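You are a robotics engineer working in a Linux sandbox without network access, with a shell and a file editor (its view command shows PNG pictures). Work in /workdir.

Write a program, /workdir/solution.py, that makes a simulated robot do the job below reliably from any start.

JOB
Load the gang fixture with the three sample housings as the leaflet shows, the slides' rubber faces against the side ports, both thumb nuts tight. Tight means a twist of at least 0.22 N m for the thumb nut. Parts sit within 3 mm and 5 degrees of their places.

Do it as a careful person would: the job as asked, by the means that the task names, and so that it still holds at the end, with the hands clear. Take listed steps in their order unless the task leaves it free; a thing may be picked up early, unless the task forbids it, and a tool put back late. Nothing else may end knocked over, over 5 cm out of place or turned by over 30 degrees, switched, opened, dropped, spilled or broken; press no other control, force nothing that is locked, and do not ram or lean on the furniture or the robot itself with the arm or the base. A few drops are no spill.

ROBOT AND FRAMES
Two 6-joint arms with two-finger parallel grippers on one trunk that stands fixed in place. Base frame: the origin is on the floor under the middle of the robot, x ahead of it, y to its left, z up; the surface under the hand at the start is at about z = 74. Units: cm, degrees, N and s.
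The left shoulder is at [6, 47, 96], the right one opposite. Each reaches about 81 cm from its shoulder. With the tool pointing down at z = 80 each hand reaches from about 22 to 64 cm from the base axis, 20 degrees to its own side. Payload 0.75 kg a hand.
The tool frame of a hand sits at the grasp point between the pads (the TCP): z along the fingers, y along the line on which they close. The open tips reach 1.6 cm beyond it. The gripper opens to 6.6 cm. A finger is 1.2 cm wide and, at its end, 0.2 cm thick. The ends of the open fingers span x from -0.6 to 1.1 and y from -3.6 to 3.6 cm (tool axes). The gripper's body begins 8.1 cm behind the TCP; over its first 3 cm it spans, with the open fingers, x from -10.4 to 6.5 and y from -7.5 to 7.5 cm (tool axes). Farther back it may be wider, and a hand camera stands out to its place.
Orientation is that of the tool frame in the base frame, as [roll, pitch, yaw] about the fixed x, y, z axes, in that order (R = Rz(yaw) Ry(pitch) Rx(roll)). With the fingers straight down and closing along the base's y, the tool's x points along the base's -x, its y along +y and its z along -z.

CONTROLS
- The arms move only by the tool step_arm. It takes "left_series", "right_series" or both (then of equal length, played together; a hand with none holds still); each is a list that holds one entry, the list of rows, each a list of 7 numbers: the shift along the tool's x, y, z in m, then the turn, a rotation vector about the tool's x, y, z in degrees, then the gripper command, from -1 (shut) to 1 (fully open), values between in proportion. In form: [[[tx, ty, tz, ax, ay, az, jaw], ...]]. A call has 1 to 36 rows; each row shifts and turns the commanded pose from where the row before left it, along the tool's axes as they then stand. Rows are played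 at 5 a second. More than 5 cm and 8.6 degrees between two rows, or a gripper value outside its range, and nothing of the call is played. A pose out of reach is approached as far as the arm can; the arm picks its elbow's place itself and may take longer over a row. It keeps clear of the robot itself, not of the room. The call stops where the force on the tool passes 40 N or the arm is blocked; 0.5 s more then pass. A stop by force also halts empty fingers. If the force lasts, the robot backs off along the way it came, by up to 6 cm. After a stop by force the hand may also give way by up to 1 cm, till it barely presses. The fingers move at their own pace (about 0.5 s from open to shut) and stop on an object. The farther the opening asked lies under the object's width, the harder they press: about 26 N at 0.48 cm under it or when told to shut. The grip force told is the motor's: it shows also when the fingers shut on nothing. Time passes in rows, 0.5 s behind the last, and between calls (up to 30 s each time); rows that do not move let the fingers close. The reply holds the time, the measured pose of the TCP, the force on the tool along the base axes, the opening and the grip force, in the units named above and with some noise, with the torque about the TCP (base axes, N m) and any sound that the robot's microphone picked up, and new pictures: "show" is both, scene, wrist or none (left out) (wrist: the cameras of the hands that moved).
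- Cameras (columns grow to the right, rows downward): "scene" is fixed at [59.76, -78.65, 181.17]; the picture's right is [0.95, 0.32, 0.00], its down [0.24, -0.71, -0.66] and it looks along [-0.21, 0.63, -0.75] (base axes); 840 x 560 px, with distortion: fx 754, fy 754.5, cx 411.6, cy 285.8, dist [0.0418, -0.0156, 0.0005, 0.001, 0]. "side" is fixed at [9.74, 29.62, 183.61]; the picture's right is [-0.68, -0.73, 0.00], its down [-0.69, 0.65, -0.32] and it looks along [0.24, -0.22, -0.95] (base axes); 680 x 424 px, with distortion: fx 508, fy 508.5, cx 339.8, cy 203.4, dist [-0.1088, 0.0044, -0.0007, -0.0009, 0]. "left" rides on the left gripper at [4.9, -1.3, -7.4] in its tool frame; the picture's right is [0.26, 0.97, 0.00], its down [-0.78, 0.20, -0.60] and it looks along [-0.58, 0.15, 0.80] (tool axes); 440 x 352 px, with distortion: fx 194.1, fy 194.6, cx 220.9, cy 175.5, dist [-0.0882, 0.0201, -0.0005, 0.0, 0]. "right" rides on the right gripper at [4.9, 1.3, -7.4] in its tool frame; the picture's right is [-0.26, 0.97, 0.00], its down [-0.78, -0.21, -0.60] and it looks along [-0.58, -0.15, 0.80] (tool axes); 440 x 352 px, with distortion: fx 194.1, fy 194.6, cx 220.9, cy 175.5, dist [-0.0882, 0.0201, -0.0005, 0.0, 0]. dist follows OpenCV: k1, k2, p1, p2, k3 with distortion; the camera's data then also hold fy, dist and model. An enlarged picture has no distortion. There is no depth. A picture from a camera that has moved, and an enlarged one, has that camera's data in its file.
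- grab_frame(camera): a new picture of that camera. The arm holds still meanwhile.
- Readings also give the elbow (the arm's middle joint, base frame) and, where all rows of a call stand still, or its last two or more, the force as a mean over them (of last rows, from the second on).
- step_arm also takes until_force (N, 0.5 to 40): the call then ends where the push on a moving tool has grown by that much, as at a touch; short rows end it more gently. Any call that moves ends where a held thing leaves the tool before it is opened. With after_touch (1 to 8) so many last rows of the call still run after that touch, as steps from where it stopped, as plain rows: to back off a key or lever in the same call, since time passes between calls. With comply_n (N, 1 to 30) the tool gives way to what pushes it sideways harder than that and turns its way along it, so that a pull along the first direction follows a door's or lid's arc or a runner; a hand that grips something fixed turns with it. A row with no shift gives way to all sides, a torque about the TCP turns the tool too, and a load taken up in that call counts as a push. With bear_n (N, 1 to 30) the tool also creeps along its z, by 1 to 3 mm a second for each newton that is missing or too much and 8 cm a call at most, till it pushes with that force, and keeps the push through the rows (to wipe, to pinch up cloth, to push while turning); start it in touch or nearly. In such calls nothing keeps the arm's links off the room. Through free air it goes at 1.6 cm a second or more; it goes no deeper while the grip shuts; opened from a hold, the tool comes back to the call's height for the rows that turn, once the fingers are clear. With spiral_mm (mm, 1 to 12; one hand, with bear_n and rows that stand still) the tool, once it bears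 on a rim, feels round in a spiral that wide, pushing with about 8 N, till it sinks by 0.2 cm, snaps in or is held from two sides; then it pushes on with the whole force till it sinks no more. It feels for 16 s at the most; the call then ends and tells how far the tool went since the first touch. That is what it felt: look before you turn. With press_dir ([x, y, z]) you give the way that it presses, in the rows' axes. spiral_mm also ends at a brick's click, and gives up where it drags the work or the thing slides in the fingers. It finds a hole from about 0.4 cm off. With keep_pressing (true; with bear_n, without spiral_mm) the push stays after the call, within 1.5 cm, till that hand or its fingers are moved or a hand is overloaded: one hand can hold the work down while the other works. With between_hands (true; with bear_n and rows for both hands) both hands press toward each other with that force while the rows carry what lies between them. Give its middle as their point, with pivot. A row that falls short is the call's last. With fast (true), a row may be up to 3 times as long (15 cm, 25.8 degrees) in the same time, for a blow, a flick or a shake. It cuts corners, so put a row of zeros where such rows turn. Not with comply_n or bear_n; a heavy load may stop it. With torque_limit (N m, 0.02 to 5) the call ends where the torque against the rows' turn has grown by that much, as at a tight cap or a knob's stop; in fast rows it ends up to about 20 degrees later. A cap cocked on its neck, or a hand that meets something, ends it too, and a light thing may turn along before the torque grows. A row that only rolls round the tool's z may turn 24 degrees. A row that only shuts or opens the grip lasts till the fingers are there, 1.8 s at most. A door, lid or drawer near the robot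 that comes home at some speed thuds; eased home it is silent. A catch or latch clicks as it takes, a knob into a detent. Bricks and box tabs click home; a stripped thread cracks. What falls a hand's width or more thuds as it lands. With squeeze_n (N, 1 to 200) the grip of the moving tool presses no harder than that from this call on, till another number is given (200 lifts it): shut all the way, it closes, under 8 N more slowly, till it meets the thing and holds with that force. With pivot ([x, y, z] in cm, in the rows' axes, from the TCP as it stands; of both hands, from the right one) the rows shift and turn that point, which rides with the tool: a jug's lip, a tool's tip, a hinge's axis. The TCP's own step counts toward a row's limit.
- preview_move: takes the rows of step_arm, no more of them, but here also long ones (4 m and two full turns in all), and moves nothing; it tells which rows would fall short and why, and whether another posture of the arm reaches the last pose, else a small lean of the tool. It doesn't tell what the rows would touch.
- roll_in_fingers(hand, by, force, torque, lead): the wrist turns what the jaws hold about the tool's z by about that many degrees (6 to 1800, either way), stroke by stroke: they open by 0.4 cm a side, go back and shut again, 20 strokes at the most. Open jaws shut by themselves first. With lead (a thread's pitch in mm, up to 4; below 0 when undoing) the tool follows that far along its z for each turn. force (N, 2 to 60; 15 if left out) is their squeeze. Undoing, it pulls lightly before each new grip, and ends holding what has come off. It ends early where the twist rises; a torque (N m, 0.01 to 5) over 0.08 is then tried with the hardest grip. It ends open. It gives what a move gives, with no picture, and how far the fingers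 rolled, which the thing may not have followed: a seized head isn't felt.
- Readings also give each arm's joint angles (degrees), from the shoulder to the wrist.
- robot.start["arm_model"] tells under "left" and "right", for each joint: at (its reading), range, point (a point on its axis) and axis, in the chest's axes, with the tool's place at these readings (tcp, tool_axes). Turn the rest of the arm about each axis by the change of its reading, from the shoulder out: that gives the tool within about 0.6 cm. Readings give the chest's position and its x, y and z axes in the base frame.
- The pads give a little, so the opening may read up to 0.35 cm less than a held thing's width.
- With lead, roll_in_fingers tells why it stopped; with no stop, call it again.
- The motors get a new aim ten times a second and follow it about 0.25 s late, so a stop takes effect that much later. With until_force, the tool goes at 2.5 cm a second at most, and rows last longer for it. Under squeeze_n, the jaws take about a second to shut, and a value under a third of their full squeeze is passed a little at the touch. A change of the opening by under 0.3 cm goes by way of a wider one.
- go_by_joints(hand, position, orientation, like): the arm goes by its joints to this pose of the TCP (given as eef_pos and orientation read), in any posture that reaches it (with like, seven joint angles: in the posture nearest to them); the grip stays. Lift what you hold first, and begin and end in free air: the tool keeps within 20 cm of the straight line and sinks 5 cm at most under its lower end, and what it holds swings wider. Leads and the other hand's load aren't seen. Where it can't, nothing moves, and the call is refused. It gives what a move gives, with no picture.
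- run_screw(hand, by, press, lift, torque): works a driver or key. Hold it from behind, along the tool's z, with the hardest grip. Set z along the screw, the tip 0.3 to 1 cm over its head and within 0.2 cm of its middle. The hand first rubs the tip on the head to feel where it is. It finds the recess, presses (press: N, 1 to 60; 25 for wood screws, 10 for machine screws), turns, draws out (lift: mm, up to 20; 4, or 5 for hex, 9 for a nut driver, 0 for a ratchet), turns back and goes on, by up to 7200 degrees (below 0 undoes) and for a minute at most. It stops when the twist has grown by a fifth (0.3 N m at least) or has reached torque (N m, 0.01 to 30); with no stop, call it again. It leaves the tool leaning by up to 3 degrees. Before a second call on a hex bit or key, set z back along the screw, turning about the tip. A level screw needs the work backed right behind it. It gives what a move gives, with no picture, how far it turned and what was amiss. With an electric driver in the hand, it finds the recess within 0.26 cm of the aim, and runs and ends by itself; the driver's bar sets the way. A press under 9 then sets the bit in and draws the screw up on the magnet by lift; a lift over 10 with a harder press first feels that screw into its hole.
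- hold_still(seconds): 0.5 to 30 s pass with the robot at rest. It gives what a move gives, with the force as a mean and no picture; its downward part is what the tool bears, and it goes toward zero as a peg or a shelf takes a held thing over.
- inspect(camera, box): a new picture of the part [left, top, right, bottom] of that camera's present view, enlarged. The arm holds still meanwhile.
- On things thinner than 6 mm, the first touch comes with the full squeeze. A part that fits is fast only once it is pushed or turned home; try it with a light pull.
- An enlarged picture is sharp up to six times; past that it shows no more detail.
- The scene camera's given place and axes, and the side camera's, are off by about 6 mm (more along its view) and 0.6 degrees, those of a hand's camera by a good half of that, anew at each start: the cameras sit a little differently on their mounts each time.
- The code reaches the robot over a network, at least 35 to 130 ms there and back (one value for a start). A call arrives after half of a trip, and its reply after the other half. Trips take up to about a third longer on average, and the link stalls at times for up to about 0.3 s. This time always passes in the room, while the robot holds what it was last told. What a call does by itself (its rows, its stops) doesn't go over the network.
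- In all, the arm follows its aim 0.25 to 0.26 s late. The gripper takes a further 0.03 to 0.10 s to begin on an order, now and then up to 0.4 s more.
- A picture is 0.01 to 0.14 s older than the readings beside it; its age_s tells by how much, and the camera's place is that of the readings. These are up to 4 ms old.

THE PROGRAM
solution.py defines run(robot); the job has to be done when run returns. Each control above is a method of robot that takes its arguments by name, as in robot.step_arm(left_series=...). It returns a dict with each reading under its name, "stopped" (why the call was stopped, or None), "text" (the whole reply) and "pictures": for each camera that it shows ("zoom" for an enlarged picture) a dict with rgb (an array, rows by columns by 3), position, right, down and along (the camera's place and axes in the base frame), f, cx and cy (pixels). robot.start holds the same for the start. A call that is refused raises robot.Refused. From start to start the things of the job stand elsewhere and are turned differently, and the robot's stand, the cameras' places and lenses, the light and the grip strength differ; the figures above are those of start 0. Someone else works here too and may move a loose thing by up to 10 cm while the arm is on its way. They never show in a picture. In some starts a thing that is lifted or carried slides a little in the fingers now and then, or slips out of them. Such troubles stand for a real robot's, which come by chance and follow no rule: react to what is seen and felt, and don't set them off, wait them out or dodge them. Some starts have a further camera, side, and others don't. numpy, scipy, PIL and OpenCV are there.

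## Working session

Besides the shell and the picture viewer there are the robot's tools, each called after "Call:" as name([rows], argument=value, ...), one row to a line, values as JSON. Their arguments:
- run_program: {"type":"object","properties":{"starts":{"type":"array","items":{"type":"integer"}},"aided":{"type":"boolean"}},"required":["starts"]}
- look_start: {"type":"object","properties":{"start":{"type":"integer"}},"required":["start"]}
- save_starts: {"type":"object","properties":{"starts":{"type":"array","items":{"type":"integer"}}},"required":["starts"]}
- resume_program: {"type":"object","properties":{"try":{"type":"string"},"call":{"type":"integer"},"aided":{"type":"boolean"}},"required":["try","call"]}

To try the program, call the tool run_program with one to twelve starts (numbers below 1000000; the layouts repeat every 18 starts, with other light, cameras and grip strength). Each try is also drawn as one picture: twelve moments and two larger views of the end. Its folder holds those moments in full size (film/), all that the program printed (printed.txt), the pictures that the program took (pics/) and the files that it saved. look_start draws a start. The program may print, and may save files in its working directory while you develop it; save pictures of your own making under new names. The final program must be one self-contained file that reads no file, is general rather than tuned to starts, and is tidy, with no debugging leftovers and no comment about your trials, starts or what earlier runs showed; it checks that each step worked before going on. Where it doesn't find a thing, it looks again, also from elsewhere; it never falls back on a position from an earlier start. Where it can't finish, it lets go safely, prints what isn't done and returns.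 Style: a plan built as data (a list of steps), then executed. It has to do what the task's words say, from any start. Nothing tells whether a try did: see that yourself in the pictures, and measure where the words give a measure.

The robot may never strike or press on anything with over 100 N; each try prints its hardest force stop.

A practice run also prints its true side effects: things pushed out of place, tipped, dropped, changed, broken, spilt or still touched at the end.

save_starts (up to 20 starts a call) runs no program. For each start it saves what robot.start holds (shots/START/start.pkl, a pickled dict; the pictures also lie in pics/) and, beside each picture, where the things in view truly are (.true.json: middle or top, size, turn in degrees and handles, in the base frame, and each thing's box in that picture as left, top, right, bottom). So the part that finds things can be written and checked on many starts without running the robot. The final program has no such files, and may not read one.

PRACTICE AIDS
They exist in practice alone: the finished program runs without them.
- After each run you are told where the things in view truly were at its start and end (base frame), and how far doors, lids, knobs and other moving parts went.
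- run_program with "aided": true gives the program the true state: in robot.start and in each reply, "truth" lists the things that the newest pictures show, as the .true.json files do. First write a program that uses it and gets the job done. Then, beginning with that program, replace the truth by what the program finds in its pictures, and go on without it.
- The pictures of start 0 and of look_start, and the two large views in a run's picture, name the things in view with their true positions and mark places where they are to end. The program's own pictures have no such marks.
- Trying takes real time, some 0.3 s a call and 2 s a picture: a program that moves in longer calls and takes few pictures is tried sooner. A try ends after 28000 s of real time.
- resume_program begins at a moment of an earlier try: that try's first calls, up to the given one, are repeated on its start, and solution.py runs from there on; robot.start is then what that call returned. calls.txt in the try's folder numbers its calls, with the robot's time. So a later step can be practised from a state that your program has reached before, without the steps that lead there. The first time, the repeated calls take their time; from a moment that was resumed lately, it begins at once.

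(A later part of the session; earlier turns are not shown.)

View /workdir/tmp/show.png

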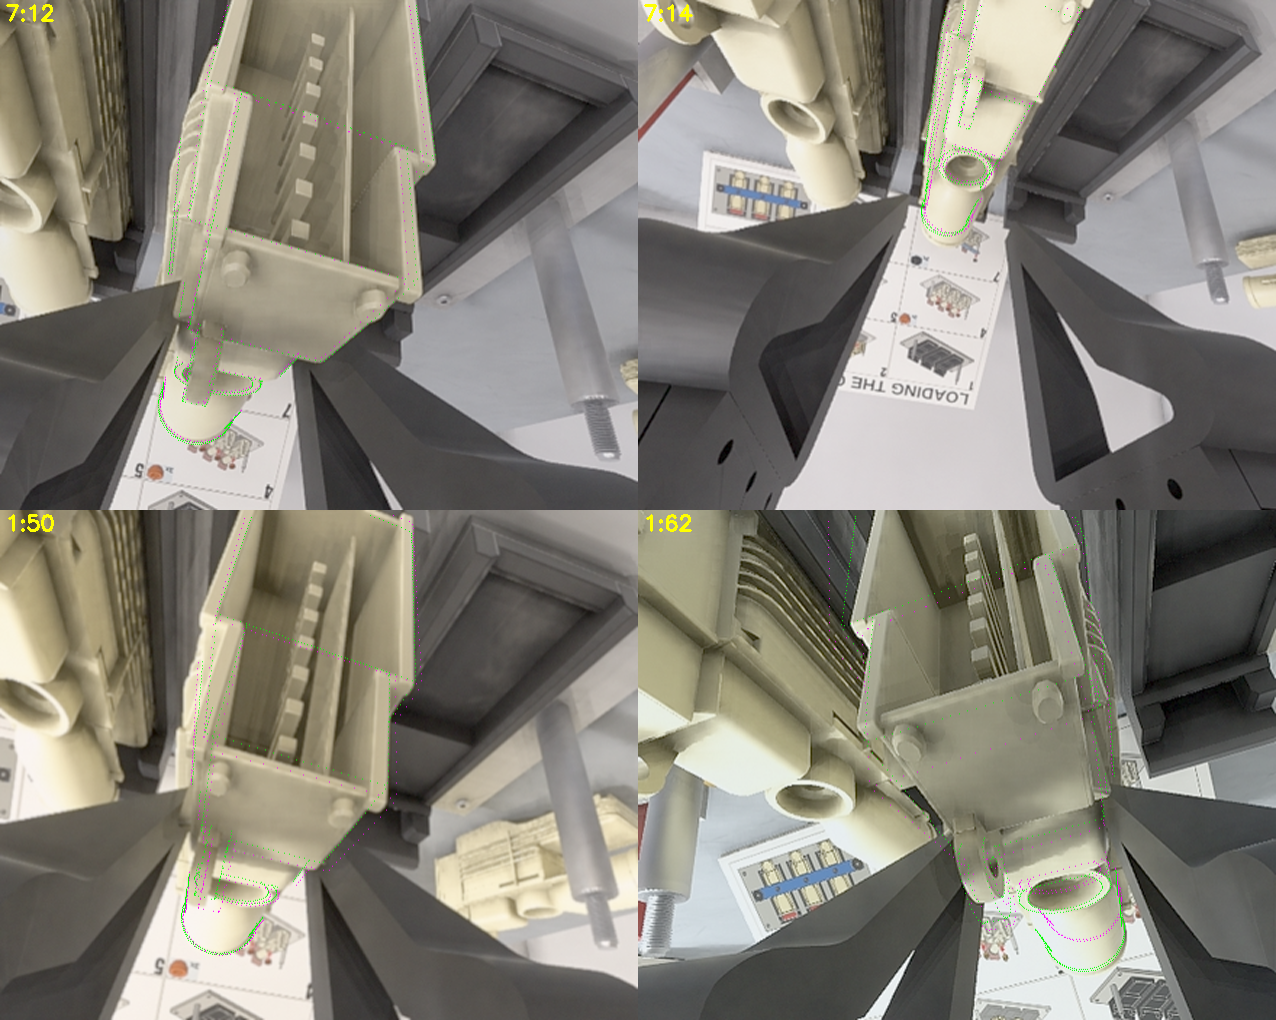

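```bash
cd /workdir && ls && wc -l src/*.py
```

```text
build.sh
dev.py
finger.py
fixmodel.py
housing.py
housing2.py
lg.sh
mont.py
parts.py
pics
resume.sh
runs
shots
show.py
solution.py
src
src_ctx6
start0
t1.py
t10.py
t11.py
t12.py
t13.py
t14.py
t15.py
t16.py
t17.py
t18.py
t19.py
t2.py
t20.py
t21.py
t22.py
t23.py
t24.py
t25.py
t26.py
t27.py
t28.py
t3.py
t30.py
t4.py
t5.py
t6.py
t7.py
t8.py
t9.py
tab.py
tmp
vis.py
x1.py
x10.py
x11.py
x12.py
x13.py
x2.py
x3.py
x4.py
x5.py
x6.py
x7.py
x8.py
x9.py
xlib.py
xlog.py
  119 src/a_geom.py
  315 src/b_fit.py
  230 src/c_models.py
  117 src/d_find.py
  205 src/e_arm.py
   79 src/f_hand.py
   89 src/g_plan.py
  188 src/h_bench.py
   90 src/i_moves.py
  258 src/j_skills.py
  152 src/k_job.py
 1842 total
```

```bash
cd /workdir && cat src/a_geom.py src/b_fit.py
```

```text
from contextlib import suppress
from copy import copy
from functools import cache, cached_property, partial

import cv2
import numpy as np
from scipy.spatial import ConvexHull
from scipy.spatial.transform import Rotation

# ---------------------------------------------------------------- geometry

PIXEL_ORIGIN = 0.5
X, Y, UP = np.eye(3)


def turn(vector):
    """Rotation matrix of a rotation vector in degrees."""
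    return cv2.Rodrigues(np.radians(np.asarray(vector, float)))[0]


def turn_of(R):
    """Rotation vector, in degrees, of a rotation matrix."""
    return np.degrees(cv2.Rodrigues(np.ascontiguousarray(R, float))[0].ravel())


def spin(axis, angle):
    """Rotation matrices about a coordinate axis."""
    i, j, angle = (axis + 1) % 3, (axis + 2) % 3, np.radians(angle)
    R = np.zeros(np.shape(angle) + (3, 3))
    R[..., axis, axis] = 1
    R[..., i, i] = R[..., j, j] = np.cos(angle)
    R[..., j, i], R[..., i, j] = np.sin(angle), -np.sin(angle)
    return R


rot_x, rot_y, rot_z = (partial(spin, axis) for axis in range(3))


def pose(position=(0, 0, 0), R=np.eye(3)):
    T = np.zeros(np.broadcast_shapes(np.shape(position)[:-1], np.shape(R)[:-2]) + (4, 4))
    T[..., :3, :3], T[..., :3, 3], T[..., 3, 3] = R, position, 1
    return T


def inverse(T):
    return np.linalg.inv(T)


def apply(T, points):
    return np.asarray(points, float) @ T[:3, :3].T + T[:3, 3]


def apply_each(poses, points):
    return points @ np.swapaxes(poses[..., :3, :3], -1, -2) + poses[..., None, :3, 3]


def shifted(T, shift):
    return pose(T[..., :3, 3] + shift, T[..., :3, :3])


def twisted(T, twist, centre):
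    """T turned about centre by twist[3:] (degrees), then shifted by twist[:3]."""
    R = turn(twist[3:])
    return pose(R @ (T[:3, 3] - centre) + centre + twist[:3], R @ T[:3, :3])


def twist_between(A, B, centre):
    """The twist about centre that takes pose A to pose B."""
    D = B @ inverse(A)
    return np.r_[apply(D, centre) - centre, turn_of(D[:3, :3])]


def circle(count):
    a = np.linspace(0, 2 * np.pi, count, endpoint=False)
    return np.stack([np.cos(a), np.sin(a), 0 * a], 1)


def unit(v):
    v = np.asarray(v, float)
    return v / np.maximum(np.linalg.norm(v, axis=-1, keepdims=True), 1e-9)


def norm(v):
    return float(np.linalg.norm(v))


def heading(v):
    return float(np.degrees(np.arctan2(v[1], v[0])))


def wrap(angle):
    return (angle + 180.0) % 360.0 - 180.0


def angle_between(a, b):
    return float(np.degrees(np.arccos(np.clip(unit(a) @ unit(b), -1, 1))))


def align(a, b):
    """The smallest rotation that takes direction a to direction b."""
    return turn(unit(np.cross(a, b)) * angle_between(a, b))


def within(values, limits, softness):
    """1 for values well within the limits, 0 for those well outside."""
    return np.clip(np.minimum(values - limits[0], limits[1] - values) / softness + 0.5, 0, 1)


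def thinned(points, spacing):
    return points[np.unique(np.round(points / spacing), axis=0, return_index=True)[1]]


def spread_out(points, count):
    """So many of the points, each as far as can be from those before it."""
    chosen, apart = [], 99 - np.linalg.norm(points - points.mean(0), axis=1)
    for _ in range(count):
        chosen.append(points[apart.argmax()])
        apart = np.minimum(apart, np.linalg.norm(points - chosen[-1], axis=1))
    return np.array(chosen)


# ---------------------------------------------------------------- bodies, pictures and model fitting

def box_corners(x, y, z):
    return np.array([[a, b, c] for a in x for b in y for c in z], float)


class Bulk:
    """A set of convex bodies, each given by its bounding planes and a sphere around it."""

    SIDES = 16

    def __init__(self, hulls=()):
        self.planes = np.zeros((len(hulls), self.SIDES, 4))
        self.middles, self.radii = np.zeros((len(hulls), 3)), np.zeros(len(hulls))
        for k, corners in enumerate(hulls):
            planes = np.unique(ConvexHull(corners).equations.round(4), axis=0)
            self.planes[k] = np.resize(planes, (self.SIDES, 4))
            self.middles[k] = (corners.min(0) + corners.max(0)) / 2
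            self.radii[k] = np.linalg.norm(corners - self.middles[k], axis=1).max()

    @staticmethod
    def of(planes, middles, radii):
        bulk = Bulk()
        bulk.planes, bulk.middles, bulk.radii = planes, middles, radii
        return bulk

    def at(self, T):
        return Bulk.of(self.planes @ inverse(T), apply(T, self.middles), self.radii)

    def grown(self, margin):
        return Bulk.of(self.planes - [0, 0, 0, margin], self.middles, self.radii + margin)

    def __add__(self, other):
        return Bulk.of(np.vstack([self.planes, other.planes]), np.vstack([self.middles, other.middles]),
                       np.r_[self.radii, other.radii])

    def hides(self, eye, points, skin=0.02):
        """Which points lie behind one of the bodies as seen from the eye."""
        rays, towards = points - eye, self.middles - eye
        along = np.clip(unit(rays) @ towards.T, 0, np.linalg.norm(rays, axis=1, keepdims=True))
        point, body = np.nonzero((towards ** 2).sum(1) - along ** 2 < self.radii ** 2)
        start = (self.planes @ np.r_[eye, 1] + skin)[body]
        rate = (self.planes[body, :, :3] @ rays[point, :, None])[..., 0] + 1e-12
        at = -start / rate
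        through = np.where(rate < 0, at, 0).max(1, initial=0) < np.where(rate > 0, at, 1).min(1, initial=1)
        return np.bincount(point[through], minlength=len(points)) > 0

    def gaps(self, points, limit):
        """Each point's distance from the bodies, at most limit; negative inside."""
        low, high = points.min(0) - limit, points.max(0) + limit
        near = np.nonzero(np.linalg.norm(self.middles - np.clip(self.middles, low, high), axis=1) < self.radii)[0]
        middles = self.middles[near]
        apart = (points ** 2).sum(1)[:, None] - 2 * points @ middles.T + (middles ** 2).sum(1)
        point, body = np.nonzero(apart < (self.radii[near] + limit) ** 2)
        planes = self.planes[near[body]]
        gaps = np.full(len(points), float(limit))
        np.minimum.at(gaps, point, ((planes[..., :3] @ points[point, :, None])[..., 0] + planes[..., 3]).max(1))
        return gaps


class View:
    """A picture with its camera; T is the camera's pose (x right, y down, z along)."""

    def __init__(self, picture):
        u, _, vt = np.linalg.svd(np.array([picture["right"], picture["down"], picture["along"]], float).T)
        self.T = pose(picture["position"], u @ vt)
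        self.rgb = np.asarray(picture["rgb"])
        self.size = np.array(self.rgb.shape[1::-1])
        self.f = np.array([picture["f"], picture.get("fy", picture["f"])], float)
        self.centre = np.array([picture["cx"], picture["cy"]], float) - PIXEL_ORIGIN
        self.dist = np.array(picture.get("dist", [0] * 5), float)
        self.blockers, self.blurred = Bulk(), {}

    @property
    def eye(self):
        return self.T[:3, 3]

    def project(self, points):
        c = (np.asarray(points, float) - self.eye) @ self.T[:3, :3]
        depth = np.maximum(c[..., 2], 1e-3)
        x, y = c[..., 0] / depth, c[..., 1] / depth
        k1, k2, p1, p2, k3 = self.dist
        r = np.minimum(x * x + y * y, 3.0)
        g = 1 + r * (k1 + r * (k2 + r * k3))
        flat = np.stack([x * g + 2 * p1 * x * y + p2 * (r + 2 * x * x),
                         y * g + p1 * (r + 2 * y * y) + 2 * p2 * x * y], -1)
        return flat * self.f + self.centre

    def inside(self, pixels, margin=0):
        return ((pixels >= margin) & (pixels <= self.size - 1 - margin)).all(-1)

    def rays(self, pixels):
        pixels = np.asarray(pixels, float)
        flat = ((pixels - self.centre) / self.f).reshape(-1, 1, 2)
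        flat = cv2.undistortPoints(flat, np.eye(3), self.dist).reshape(pixels.shape)
        return unit(np.concatenate([flat, np.ones_like(flat[..., :1])], -1) @ self.T[:3, :3].T)

    def on_level(self, pixels, z):
        rays = self.rays(pixels)
        return self.eye + rays * (z - self.eye[2]) / np.minimum(rays[..., 2:], -1e-3)

    def sees(self, points, margin=3):
        points = np.atleast_2d(points)
        seen = self.inside(self.project(points), margin)
        seen[seen] = ~self.blockers.hides(self.eye, points[seen])
        return seen

    def pixel_size(self, point):
        return max(float((point - self.eye) @ self.T[:3, 2]), 4.0) / self.f[0]

    def colours(self, table):
        """Hue, saturation and lightness of each pixel, relative to the table's colour."""
        levels = np.log(cv2.GaussianBlur(self.rgb.astype(np.float32), (0, 0), 0.8) + 8) - table
        red, blue = levels[..., 0] - levels[..., 1], levels[..., 2] - levels[..., 1]
        return np.degrees(np.arctan2(blue, red)), np.hypot(red, blue), levels.mean(-1)

    def edge_peaks(self, pixels, normals, reach, scale, count=5):
        """Offsets along the normals at which the picture has edges, and how clear these are (0 to 1)."""
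        if scale not in self.blurred:
            image = cv2.GaussianBlur(np.log(self.rgb.astype(np.float32) + 18), (0, 0), 0.8 * scale)
            thin = image[::scale, ::scale][::3]
            noise = np.percentile(np.sqrt(((thin[:, 2:] - thin[:, :-2]) ** 2).mean(-1)), 45)
            self.blurred[scale] = image, max(float(noise), 0.004 * np.sqrt(scale))
        image, noise = self.blurred[scale]
        steps = np.arange(-reach - 2, reach + 3)
        at = pixels[:, None] + scale * steps[:, None] * normals[:, None]
        along = scale * normals[:, None, ::-1] * [1.5, -1.5]
        profile = sum(sample(image, at + k * along) for k in (-1, 0, 1)) / 3
        size = np.sqrt(((profile[:, 2:] - profile[:, :-2]) ** 2).mean(-1)) / noise
        left, mid, right = size[:, :-2], size[:, 1:-1], size[:, 2:]
        peak = (mid >= left) & (mid > right) & (mid > 1.8)
        offsets = steps[2:-2] + np.where(peak, 0.5 * (left - right) / np.minimum(left - 2 * mid + right, -1e-6), 0)
        merits = np.where(peak, mid / (mid + 5), 0)
        best = np.argsort(-merits, 1)[:, :count]
        return np.take_along_axis(offsets, best, 1), np.take_along_axis(merits, best, 1)


def sample(image, pixels):
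    pixels = np.asarray(pixels, np.float32)
    grid = pixels.reshape(len(pixels), -1, 2)
    values = cv2.remap(image, grid, None, cv2.INTER_LINEAR, borderMode=cv2.BORDER_REPLICATE)
    return values.reshape(pixels.shape[:-1] + image.shape[2:])


class Shape:
    """Edges and bulk of a rigid thing in its own frame."""

    def __init__(self):
        self.lines, self.rings, self.cones, self.hulls = [], [], [], []

    @cached_property
    def bulk(self):
        return Bulk(self.hulls)

    @cached_property
    def corners(self):
        return np.vstack(self.hulls or [np.reshape(self.lines, (-1, 3))])

    @cached_property
    def middle(self):
        return (self.corners.min(0) + self.corners.max(0)) / 2

    def body(self, corners):
        self.hulls.append(np.asarray(corners, float))
        return self

    def outline(self, corners, closed=True):
        corners = np.asarray(corners, float)
        self.lines += list(zip(corners, np.roll(corners, -1, 0)))[:len(corners) - (not closed)]
        return self

    def prism(self, face, sweep, edges=True):
        face = np.asarray(face, float)
        if edges:
            self.outline(face).outline(face + sweep)
            self.lines += list(zip(face, face + sweep))
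        return self.body(np.vstack([face, face + sweep]))

    def box(self, x, y, z, edges=True):
        face = [[x[0], y[0], z[0]], [x[1], y[0], z[0]], [x[1], y[1], z[0]], [x[0], y[1], z[0]]]
        return self.prism(face, UP * (z[1] - z[0]), edges)

    def ring(self, centre, radius, axis=UP):
        self.rings.append((np.asarray(centre, float), radius, align(UP, axis)))
        return self

    def rounding(self, origin, radius, span, axis, facing):
        """A rounded edge: the quarter of a cylinder around the direction facing."""
        base = np.asarray(origin, float) + np.multiply(axis, span[0])
        self.cones.append((base, radius, radius, span[1] - span[0], align(UP, axis), unit(facing)))
        return self

    def lathe(self, origin, profile, axis=UP, rings=None):
        """A turned body; profile lists (radius, height) from one end on, rings those that show as edges."""
        origin, axis, R = np.asarray(origin, float), np.asarray(axis, float), align(UP, axis)
        around = circle(14) @ R.T
        for k in range(len(profile)) if rings is None else rings:
            self.ring(origin + axis * profile[k][1], profile[k][0], axis)
        for (r0, h0), (r1, h1) in zip(profile, profile[1:]):
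            if h1 - h0 > 1e-3:
                self.cones.append((origin + axis * h0, r0, r1, h1 - h0, R, None))
                self.body(np.vstack([origin + axis * h0 + r0 * around, origin + axis * h1 + r1 * around]))
        return self

    def edges(self, eye, spacing):
        """Points on the edges and outlines, with their tangents."""
        lines = list(self.lines)
        for base, r0, r1, height, R, facing in self.cones:
            e = R.T @ (eye - base)
            reach = (r0 + (r1 - r0) * e[2] / height) / max(np.hypot(e[0], e[1]), 1e-6)
            for side in (-1, 1) if abs(reach) < 0.97 else ():
                a = np.arctan2(e[1], e[0]) + side * np.arccos(reach)
                out = R @ [np.cos(a), np.sin(a), 0]
                if facing is None or out @ facing > 0.7:
                    lines.append((base + r0 * out, base + r1 * out + R[:, 2] * height))
        lines = np.reshape(lines, (-1, 2, 3))
        spans = lines[:, 1] - lines[:, 0]
        counts = (np.linalg.norm(spans, axis=1) / spacing + 0.2).astype(int)
        line = np.repeat(np.arange(len(lines)), counts)
        shares = (np.arange(len(line)) - (np.cumsum(counts) - counts)[line] + 0.5) / counts[line]
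        points, tangents = [lines[line, 0] + spans[line] * shares[:, None]], [unit(spans)[line]]
        for centre, radius, R in self.rings:
            around = circle(max(10, int(2 * np.pi * radius / spacing)))
            points.append(centre + radius * around @ R.T)
            tangents.append(np.cross(UP, around) @ R.T)
        return np.vstack(points), np.vstack(tangents)

    def visible_edges(self, view, T, step):
        """Edge points (own frame) that the view shows about step pixels apart, their pixels and normals."""
        eye = apply(inverse(T), view.eye)
        points, tangents = self.edges(eye, step * view.pixel_size(apply(T, self.middle)))
        keep = view.sees(apply(T, points))
        keep[keep] = ~self.bulk.hides(eye, points[keep])
        points, tangents = points[keep], tangents[keep]
        pixels = view.project(apply(T, points))
        along = unit(view.project(apply(T, points + 0.01 * tangents)) - pixels)
        return points, pixels, along[:, ::-1] * [1, -1]


class Fit:
    """A shape's fitted pose, the information that the pictures gave on it, and the share of edges found."""

    def __init__(self, T, centre, information, share, count):
        self.T, self.centre, self.information, self.share, self.count = T, centre, information, share, count

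    def temper(self, T0, spread, pixel_size):
        """Allow for the model's own faults: what the picture shows only faintly is left as in T0."""
        weight, prior = min(1, 25 / (self.count + 1) * (pixel_size / 0.03) ** 2), np.linalg.inv(spread)
        pull = (self.information + prior) @ twist_between(T0, self.T, self.centre)
        twist = np.linalg.solve(self.information + prior / weight, pull)
        self.T = twisted(T0, twist, self.centre)
        return twist @ prior @ twist


def edge_rows(view, shape, T, centre, step):
    """A shape's visible edge pixels, their normals, and how a twist about centre moves them along these."""
    points, pixels, normals = shape.visible_edges(view, T, step)
    points = apply(T, points)
    slopes = ((view.project(points + 0.01 * np.eye(3)[:, None]) - pixels) * normals).sum(-1).T / 0.01
    return pixels, normals, np.hstack([slopes, np.radians(np.cross(points - centre, slopes))])


def settle(J, offsets, merits, prior, bias, starts, widths):
    """From each start, pull the model's edges onto the nearest edges found; gives the best outcome."""
    squares = (J[:, :, None] * J[:, None]).reshape(len(J), 36)
    steps = starts
    for width in widths:
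        miss = offsets.T[:, None].astype(np.float32) - (steps @ J.T).astype(np.float32)
        pulls = (merits.T[:, None].astype(np.float32) * np.exp(-0.5 * (miss / float(width)) ** 2)) ** 2 + 1e-12
        total = pulls.sum(0)
        weights, aims = np.sqrt(total), (pulls * miss).sum(0) / total + steps @ J.T
        quality = weights.sum(1) / 4 - 0.5 * ((steps + bias) @ prior * (steps + bias)).sum(1)
        keep = np.argsort(-quality)[:max(4, int(0.7 * len(steps)))]
        weights, aims = weights[keep] / (2 * width) ** 2, aims[keep]
        information = (weights @ squares).reshape(-1, 6, 6)
        steps = np.linalg.solve(information + prior, ((weights * aims) @ J - prior @ bias)[..., None])[..., 0]
    return steps[0], information[0]


def fit_shape(views, shape, T0, spread, centre=None, start=None, tries=60):
    """Move a shape from T0 till its edges lie on those of the pictures.

    spread gives the expected errors of T0 as a twist about centre: six deviations or a covariance.
    """
    centre = apply(T0, shape.middle) if centre is None else centre
    spread = np.asarray(spread, float)
    prior = np.diag(spread ** -2.0) if spread.ndim == 1 else np.linalg.inv(spread)
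    T, doubt = (T0, np.linalg.inv(prior)) if start is None else (start, np.linalg.inv(prior) / 25)
    random, failed = np.random.default_rng(0), Fit(T0, centre, np.zeros((6, 6)), 0.0, 0)
    J = np.vstack([edge_rows(view, shape, T, centre, 8)[2] for view in views])
    if len(J) < 4:
        return failed
    scale = 2 ** int(np.clip(np.log2(np.sqrt((J @ doubt * J).sum(1).mean()) / 2.5 + 1e-6), 0, 3))
    stages = [(scale, 12)] + [(scale >> k, 7) for k in range(1, 4) if scale >> k] + [(1, 5), (1, 2)]
    for number, (scale, reach) in enumerate(stages):
        bias = twist_between(T0, T, centre)
        rows = [(view, *edge_rows(view, shape, T, centre + bias[:3], 4 * scale)) for view in views]
        rows = [(J / scale, *view.edge_peaks(pixels, normals, reach, scale, min(reach, 5)))
                for view, pixels, normals, J in rows if len(J)]
        if not rows:
            return failed
        J, offsets, merits = (np.vstack(part) for part in zip(*rows))
        starts, widths = np.zeros((1, 6)), (1.0, 0.8, 0.7, 0.6, 0.6)
        if reach > 2:
            if number:
                doubt = np.linalg.inv(prior + J.T @ J / len(J) * (6 / reach) ** 2)
            starts = np.vstack([starts, random.normal(size=(tries, 6)) @ np.linalg.cholesky(doubt).T])
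            widths = np.geomspace(0.25 * reach, 0.8, 9)
        few = slice(None, None, 1 + len(J) // 450 if reach > 2 else 1)
        step, information = settle(J[few], offsets[few], merits[few], prior, bias, starts, widths)
        T = twisted(T, step, centre + bias[:3])
    on_edge = ((np.abs(offsets - (J @ step)[:, None]) < 1.1) & (merits > 0.33)).any(1)
    return Fit(T, centre, information, float(on_edge.mean()), int(on_edge.sum()))
```

```bash
cd /workdir && cat src/c_models.py
```

```text
# ---------------------------------------------------------------- the things of the job (cm)
# All places are given in the fixture's frame, in which the table top lies at z = 0.

PLATE, FLOOR = 1.4, 2.2
NESTS = (9.0, 0.0, -9.0)
STUDS = (15.5, -15.5)
PORT_X = -1.03
STUD_TOP = PLATE + 13.28
PORT = np.array([0.53, 0.0, 7.93])


def fixture_shape():
    """Origin under the plate's middle; the slots lie toward +x."""
    s, h = Shape(), PLATE
    s.box((-9, 9), (-18, 18), (h - 1.2, h))
    s.outline([[-8.79, -5.53, h], [-7.46, -5.53, h], [-7.46, 5.53, h], [-8.79, 5.53, h]])
    for x, y, _ in box_corners((-7.5, 7.5), (-16.5, 16.5), (0,)):
        s.ring([x, y, h + 0.03], 0.43)
    for y in STUDS:
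        s.lathe([PORT_X, y, h], [(0.8, 0), (0.8, 10.98), (0.4, 10.98), (0.4, 13.13), (0.28, 13.28)], rings=(1, 4))
    for y in NESTS:
        for k in (-1, 1):
            wall = (3.61, 0), (3.61, 2.55), (2.99, 2.55), (2.72, 2.26), (2.72, 0)
            s.prism([[-7.14, y + k * a, h + b] for a, b in wall], 12.82 * X)
            guide = (3.61, 0), (3.61, 4.75), (2.53, 4.75), (2.26, 4.39), (2.26, 0)
            s.prism([[5.99, y + k * a, h + b] for a, b in guide], 1.28 * X)
        for half, wall in ((2.72, ((-7.14, 0), (-7.14, 1.62), (-6.58, 1.62), (-6.27, 1.26), (-6.27, 0))),
                           (3.61, ((5.68, 0), (5.68, 2.84), (5.95, 3.39), (5.99, 3.39), (5.99, 0))),
                           (3.61, ((8.09, 0), (8.09, 6.53), (7.58, 6.53), (7.27, 6.04), (7.27, 0)))):
            s.prism([[a, y - half, h + b] for a, b in wall], 2 * half * Y)
        s.box((-6.27, 5.68), (y - 2.72, y + 2.72), (h, FLOOR), edges=False)
        s.box((0.68, 5.68), (y - 2.72, y + 2.72), (h, h + 2.13), edges=False)
        s.outline([[0.68, y - 2.72, h + 2.13], [0.68, y + 2.72, h + 2.13]], closed=False)
    return s


def housing_shape():
    """Origin under the middle; the side port points along +x."""
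    s = Shape()
    s.lathe(PORT * X, [(1.42, 6.2), (1.42, PORT[2])], rings=(1,)).ring(PORT, 1.15)
    tube = [(1.11, 1.85), (1.8, 3.51), (1.8, 6.93), (1.93, 6.93), (1.93, 7.4)]
    s.lathe(6.93 * UP, tube, X, rings=(3, 4)).ring([7.4, 0, 6.93], 1.49, X)
    s.body(np.vstack([box_corners((-4.7, -1.04), (-1.2, 1.2), (6.2, 8.05)),
                      box_corners((-4.7, -1.4), (-1.54, 1.54), (6.2, 8.05)),
                      box_corners((-4.7, -1.4), (-1.2, 1.2), (8.41,))]))
    s.rounding([-1.5, 0, 7.95], 0.46, (-1.08, 1.08), Y, [1, 0, 1])
    s.box((-7.36, -4.75), (-1.27, 1.27), (6.68, 9.15)).box((-7.36, -4.75), (-1.76, 1.76), (1.43, 6.68))
    s.lathe([-4.5, 0, 9.6], [(0.72, -1.1), (0.72, -0.7)], Y)
    s.ring([-4.5, -1.1, 9.6], 0.35, Y).ring([-4.5, -0.7, 9.6], 0.35, Y)
    s.box((-4.75, 2.29), (-2.03, 2.03), (3.17, 6.27), edges=False)
    s.outline([[-4.75, -2.03, 6.27], [2.29, -2.03, 6.27], [2.29, 2.03, 6.27], [-4.75, 2.03, 6.27]], closed=False)
    base = [[x, k * y, 1.6] for k in (-1, 1) for x, y in ((-4.6, 2.55), (6.5, 2.55), (7.13, 1.95))]
    s.prism(base, 1.57 * UP, edges=False).box((-4.0, 0.0), (-2.55, 2.55), (0, 1.6), edges=False)
    for k in (-1, 1):
        s.rounding([0, 1.08 * k, 7.95], 0.46, (-4.5, -1.5), X, [0, k, 1])
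        s.rounding([-1.5, 1.08 * k, 0], 0.46, (6.2, 7.95), UP, [1, k, 0])
        for x0, x1, y, z in ((2.29, 5.9, 1.88, 6.27), (-3.8, 0, 2.55, 0), (1.8, 6.5, 2.55, 1.75), (-3.8, 6.5, 2.55, 3.17)):
            s.outline([[x0, k * y, z], [x1, k * y, z]], closed=False)
    for z in (1.75, 3.17):
        s.outline([[7.13, -1.95, z], [7.13, 1.95, z]], closed=False)
    return s


def slide_shape():
    """Origin under the middle; the rubber faces -x."""
    return Shape().box((-0.6, 0.6), (-2.19, 2.19), (0, 10.6)).ring([-0.61, 0, 7.0], 2.1, X)


def sleeve_shape():
    profile = [(0.9, 0), (1.1, 0.4), (1.1, 0.84), (1.4, 0.84), (1.4, 1.78), (1.33, 1.85)]
    return Shape().lathe([0, 0, 0], profile, rings=(0, 3, 4)).ring(1.85 * UP, 0.75).ring(-0.001 * UP, 0.58)


def nipple_shape():
    profile = [(0.4, 0), (0.56, 0.35), (0.56, 1.21), (1.1, 1.21), (1.1, 2.5), (0.5, 2.5), (0.5, 3.2), (0.3, 3.7)]
    return Shape().lathe([0, 0, 0], profile, rings=(0, 3, 4)).ring(3.7 * UP, 0.2)


def nut_shape():
    profile = [(0.82, 0), (0.82, 0.6), (1.65, 0.6), (1.62, 1.8)]
    return Shape().lathe([0, 0, 0], profile, rings=(0, 2, 3)).ring(1.8 * UP, 0.43)


def bar_shape():
    """Origin under the middle; the length lies along y."""
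    s = Shape().box((-1.5, 1.5), (-17, 17), (0, 1.2))
    for y, z, _ in box_corners(NESTS + STUDS, (0, 1.2), (0,)):
        s.ring([0, y, z], 0.48 if y in STUDS else 0.65)
    return s


def finger_shape():
    """The edges of the open fingers, in the tool frame."""
    s = Shape()
    for k in (-1, 1):
        for line in (((1.55, 3.58, -2.0), (0.82, 3.3, 1.62), (-0.19, 3.3, 1.62), (-1.58, 3.62, -3.0)),
                     ((0.8, 3.55, -2.55), (0.39, 3.3, -0.33), (-0.5, 3.54, -3.0)),
                     ((0.82, 3.41, 1.62), (1.6, 4.82, -2.0))):
            s.outline(np.multiply(line, [1, k, 1]), closed=False)
    return s


def leaflet_shape():
    """Origin at the middle of the lower front edge; the print faces -x."""
    s = Shape().outline([[0, -21, 0.5], [15, -21, 26.5], [15, 21, 26.5], [0, 21, 0.5]])
    return s.prism([[-0.3, -21, 0], [15, -21, 26.5], [16, -21, 24.5], [2, -21, 0]], 42 * Y, edges=False)


def surface_points(hulls, spacing):
    points = []
    for corners in hulls:
        for a, b, c in corners[ConvexHull(corners).simplices]:
            steps = np.linspace(0, 1, 2 + int(max(norm(b - a), norm(c - b), norm(c - a)) / spacing * 1.5))
            u, v = np.array(np.meshgrid(steps, steps))[:, steps[:, None] + steps < 1.001, None]
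            points.append(a + u * (b - a) + v * (c - a))
    return thinned(np.vstack(hulls + points), spacing)


class Gripper:
    """The gripper's shape in the tool frame at one opening."""

    FINGER = np.array([(0.85, 0, 1.62), (-0.22, 0, 1.62), (0.85, 0.2, 1.62), (-0.22, 0.2, 1.62),
                       (2.1, 0.3, -4.1), (-2.3, 0.4, -5.1), (2.0, 2.2, -3.6), (-2.3, 2.3, -5.1)])

    def __init__(self, sign, width):
        carriage = box_corners((-2.5, 2.7), (0.35, 3.0), (-7.6, -4.4))
        jaws = [(part + width / 2 * Y) * [1, k, 1] for part in (self.FINGER, carriage) for k in (-1, 1)]
        rail = ((-1.9, 1.9), (-7.5, 7.5), (-10.2, -7.65)), ((-3.4, 3.2), (-6.3, 6.3), (-11, -9))
        camera = (4.3, 6.5), (1.3 * sign - 1.2, 1.3 * sign + 1.2), (-9.4, -6.9)
        block = (-10.9, -6), (-2.2, 2.2), (-14.5, -9.45)
        wrist = ((-6, 2.7), (-2.7, 2.7), (-16, -10)), ((-4, 4), (-4, 4), (-24, -16))
        hulls = jaws + [box_corners(*limits) for limits in (*rail, camera, block, *wrist)]
        self.fingers = Bulk(jaws).grown(0.12)
        self.corners, self.tips, self.body = np.vstack(hulls), surface_points(hulls[:2], 0.6), surface_points(hulls, 1.5)
        self.tips, self.body = self.tips[self.tips[:, 2] > -2], self.body[self.body[:, 2] < -1.5]


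gripper = cache(Gripper)


class Grip:
    """A way to hold a thing: the tool's pose in the thing's frame, with the fingertips down to a given level.

    A loose grip is good for moving a thing about the table, but not for seating it.
    """

    def __init__(self, place, level, width, yaw, tilt, depth=0.4, cost=0.0, lean=0.0, across=0.3, loose=False):
        self.width, self.cost, self.loose, self.pad = width, cost, loose, np.array([across, 0, 1.62 - depth])
        R = rot_z(yaw) @ rot_x(lean) @ rot_y(180 - tilt)
        height = level + depth * abs(R[2, 2]) + 0.55 * abs(R[2, 0]) + (width + PLAY) / 2 * abs(R[2, 1])
        self.T = pose(np.r_[place, height] - R @ self.pad, R)

    def changed(self, T, loose):
        grip = copy(self)
        grip.T, grip.loose = T, loose or self.loose
        return grip


class Kind:
    """A kind of thing: its shape, its colour, the ways it can rest on the table and those to grip it.

    The colour is given by limits on hue, saturation and lightness, all relative to the table's.
    """

    def __init__(self, name, shape, hue, saturation, lightness, turns=1, lying=(), grips=()):
        self.name, self.shape = name, shape
        self.grips = [grip for grip in grips if shape.bulk.gaps(apply(grip.T, gripper(0, grip.width + PLAY).body), 1).min() > 0.25]
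        self.hue, self.saturation, self.lightness = hue, saturation, lightness
        self.symmetries = pose(R=rot_z(np.arange(turns) * 360 / turns))
        self.size = float(np.ptp(shape.corners, axis=0).max())
        self.rests = []
        for R in (np.eye(3), *lying):
            self.rests.append(pose(-np.r_[(R @ shape.middle)[:2], (shape.corners @ R[2]).min()], R))

    def __str__(self):
        return self.name

    def probes(self, rest):
        """Points inside the thing as it rests so, and points just beside it."""
        margin, corners, bulk = 0.5 + 0.05 * self.size, apply(rest, self.shape.corners), self.shape.bulk.at(rest)
        points = np.random.default_rng(0).uniform(corners.min(0) - margin * (X + Y), corners.max(0) + margin * (X + Y), (9000, 3))
        gaps = bulk.gaps(points, 2 * margin)
        beside = ~bulk.grown(0.3 * margin).hides(1000 * UP, points - 50 * UP) & (gaps < margin)
        return spread_out(points[gaps < -0.05][:200], 48), spread_out(points[beside][:300], 64)

    @cached_property
    def surface(self):
        return surface_points(self.shape.hulls, 1.0)

    def tint(self, colours):
        hue, saturation, lightness = colours
        return (within(hue, self.hue, 8) * within(saturation, self.saturation, 0.06)
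                * within(lightness, self.lightness, 0.2))


def both_ways(*angles):
    return sorted({sign * angle for angle in angles for sign in (-1, 1)})


def round_grips(level, width, **options):
    tilts = both_ways(0, 10, 20, 28, 35, 42, 49, 56, 72, 90, 108, 130, 140, 180)
    return [Grip((0, 0), level, width, 0, tilt, **options) for tilt in tilts]


PLAY = 1.0
TILTS = both_ways(0, 8, 16, 23, 30, 36, 42, 48)
ROUND = dict(turns=24, lying=(rot_y(90), rot_y(180)))
ANY = (-999, 999)
HOUSING = Kind("housing", housing_shape(), (-105, -50), (0.11, 0.55), (-0.6, 9), lying=(rot_x(90), rot_x(-90)),
               grips=[Grip((-2.6, 0), 6.65, 3.08, yaw, tilt, 0.8) for yaw in (0, 180) for tilt in TILTS])
SLIDE = Kind("slide", slide_shape(), (-28, 15), (0.45, 9), ANY, lying=(rot_y(90), rot_y(-90), rot_x(90), rot_x(-90)),
             grips=[Grip((0, 0), 9.25, 1.2, yaw, tilt, 0.5) for yaw in (-90, 90) for tilt in TILTS]
             + [Grip((0, 0), 8.8, 4.38, yaw, tilt, 0.7) for yaw in (0, 180) for tilt in TILTS + both_ways(54, 60)]
             + [Grip((0, 0), 9.2, 4.54, yaw + skew, tilt, 0.7, 2 + abs(skew) / 6) for yaw in (0, 180)
                for skew in both_ways(14, 20, 26, 32) for tilt in both_ways(42, 48, 52, 56, 60)])
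SLEEVE = Kind("sleeve", sleeve_shape(), (-62, -32), (0.55, 9), ANY, grips=round_grips(1.1, 2.8), **ROUND)
NIPPLE = Kind("nipple", nipple_shape(), (-95, -62), (0.45, 9), ANY, **ROUND, grips=round_grips(1.55, 2.2)
              + [Grip((0, 0), 2.62, 1.0, yaw, tilt, 0.3, 2, loose=True) for yaw in (0, 7.5) for tilt in both_ways(*range(28, 57, 4))])
NUT = Kind("nut", nut_shape(), ANY, (-9, 0.3), (-9, -0.7), **ROUND, grips=round_grips(0.6, 3.28, loose=True)
           + [Grip((0, 0), 0.5, 3.28, 0, tilt, 0.6, abs(tilt), across=0) for tilt in both_ways(0, 1.5, 3, 4.5, 6)])
BAR = Kind("bar", bar_shape(), (110, 165), (0.3, 9), ANY, turns=2,
           grips=[Grip((0, y), 0.12, 3.0, 90, tilt, 0.5, 1.5 * abs(y) + abs(lean) / 3, lean, loose=bool(lean))
                  for y in both_ways(0, 1, 2, 3) for tilt in TILTS for lean in both_ways(0, 7) if not lean * tilt])
FIXTURE = Kind("fixture", fixture_shape(), ANY, (-9, 0.3), (-9, -0.55))
NEST_BLOCK = Kind("nests", Shape().box((-7.1, 8.1), (-12.6, 12.6), (PLATE, 4.0)), ANY, (-9, 0.3), (-9, -0.55))
LEAFLET = Kind("leaflet", leaflet_shape(), ANY, (-9, 0.25), (0.15, 9))
SLIDE_HOLDER = Kind("slide holder", Shape().box((-6.8, 6.8), (-3.2, 3.2), (0, 3)), ANY, (-9, 0.2), (0.2, 9), turns=2)
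NIPPLE_HOLDER = Kind("nipple holder", Shape().box((-6.8, 6.8), (-2, 2), (0, 2)), ANY, (-9, 0.2), (0.2, 9), turns=2)
```

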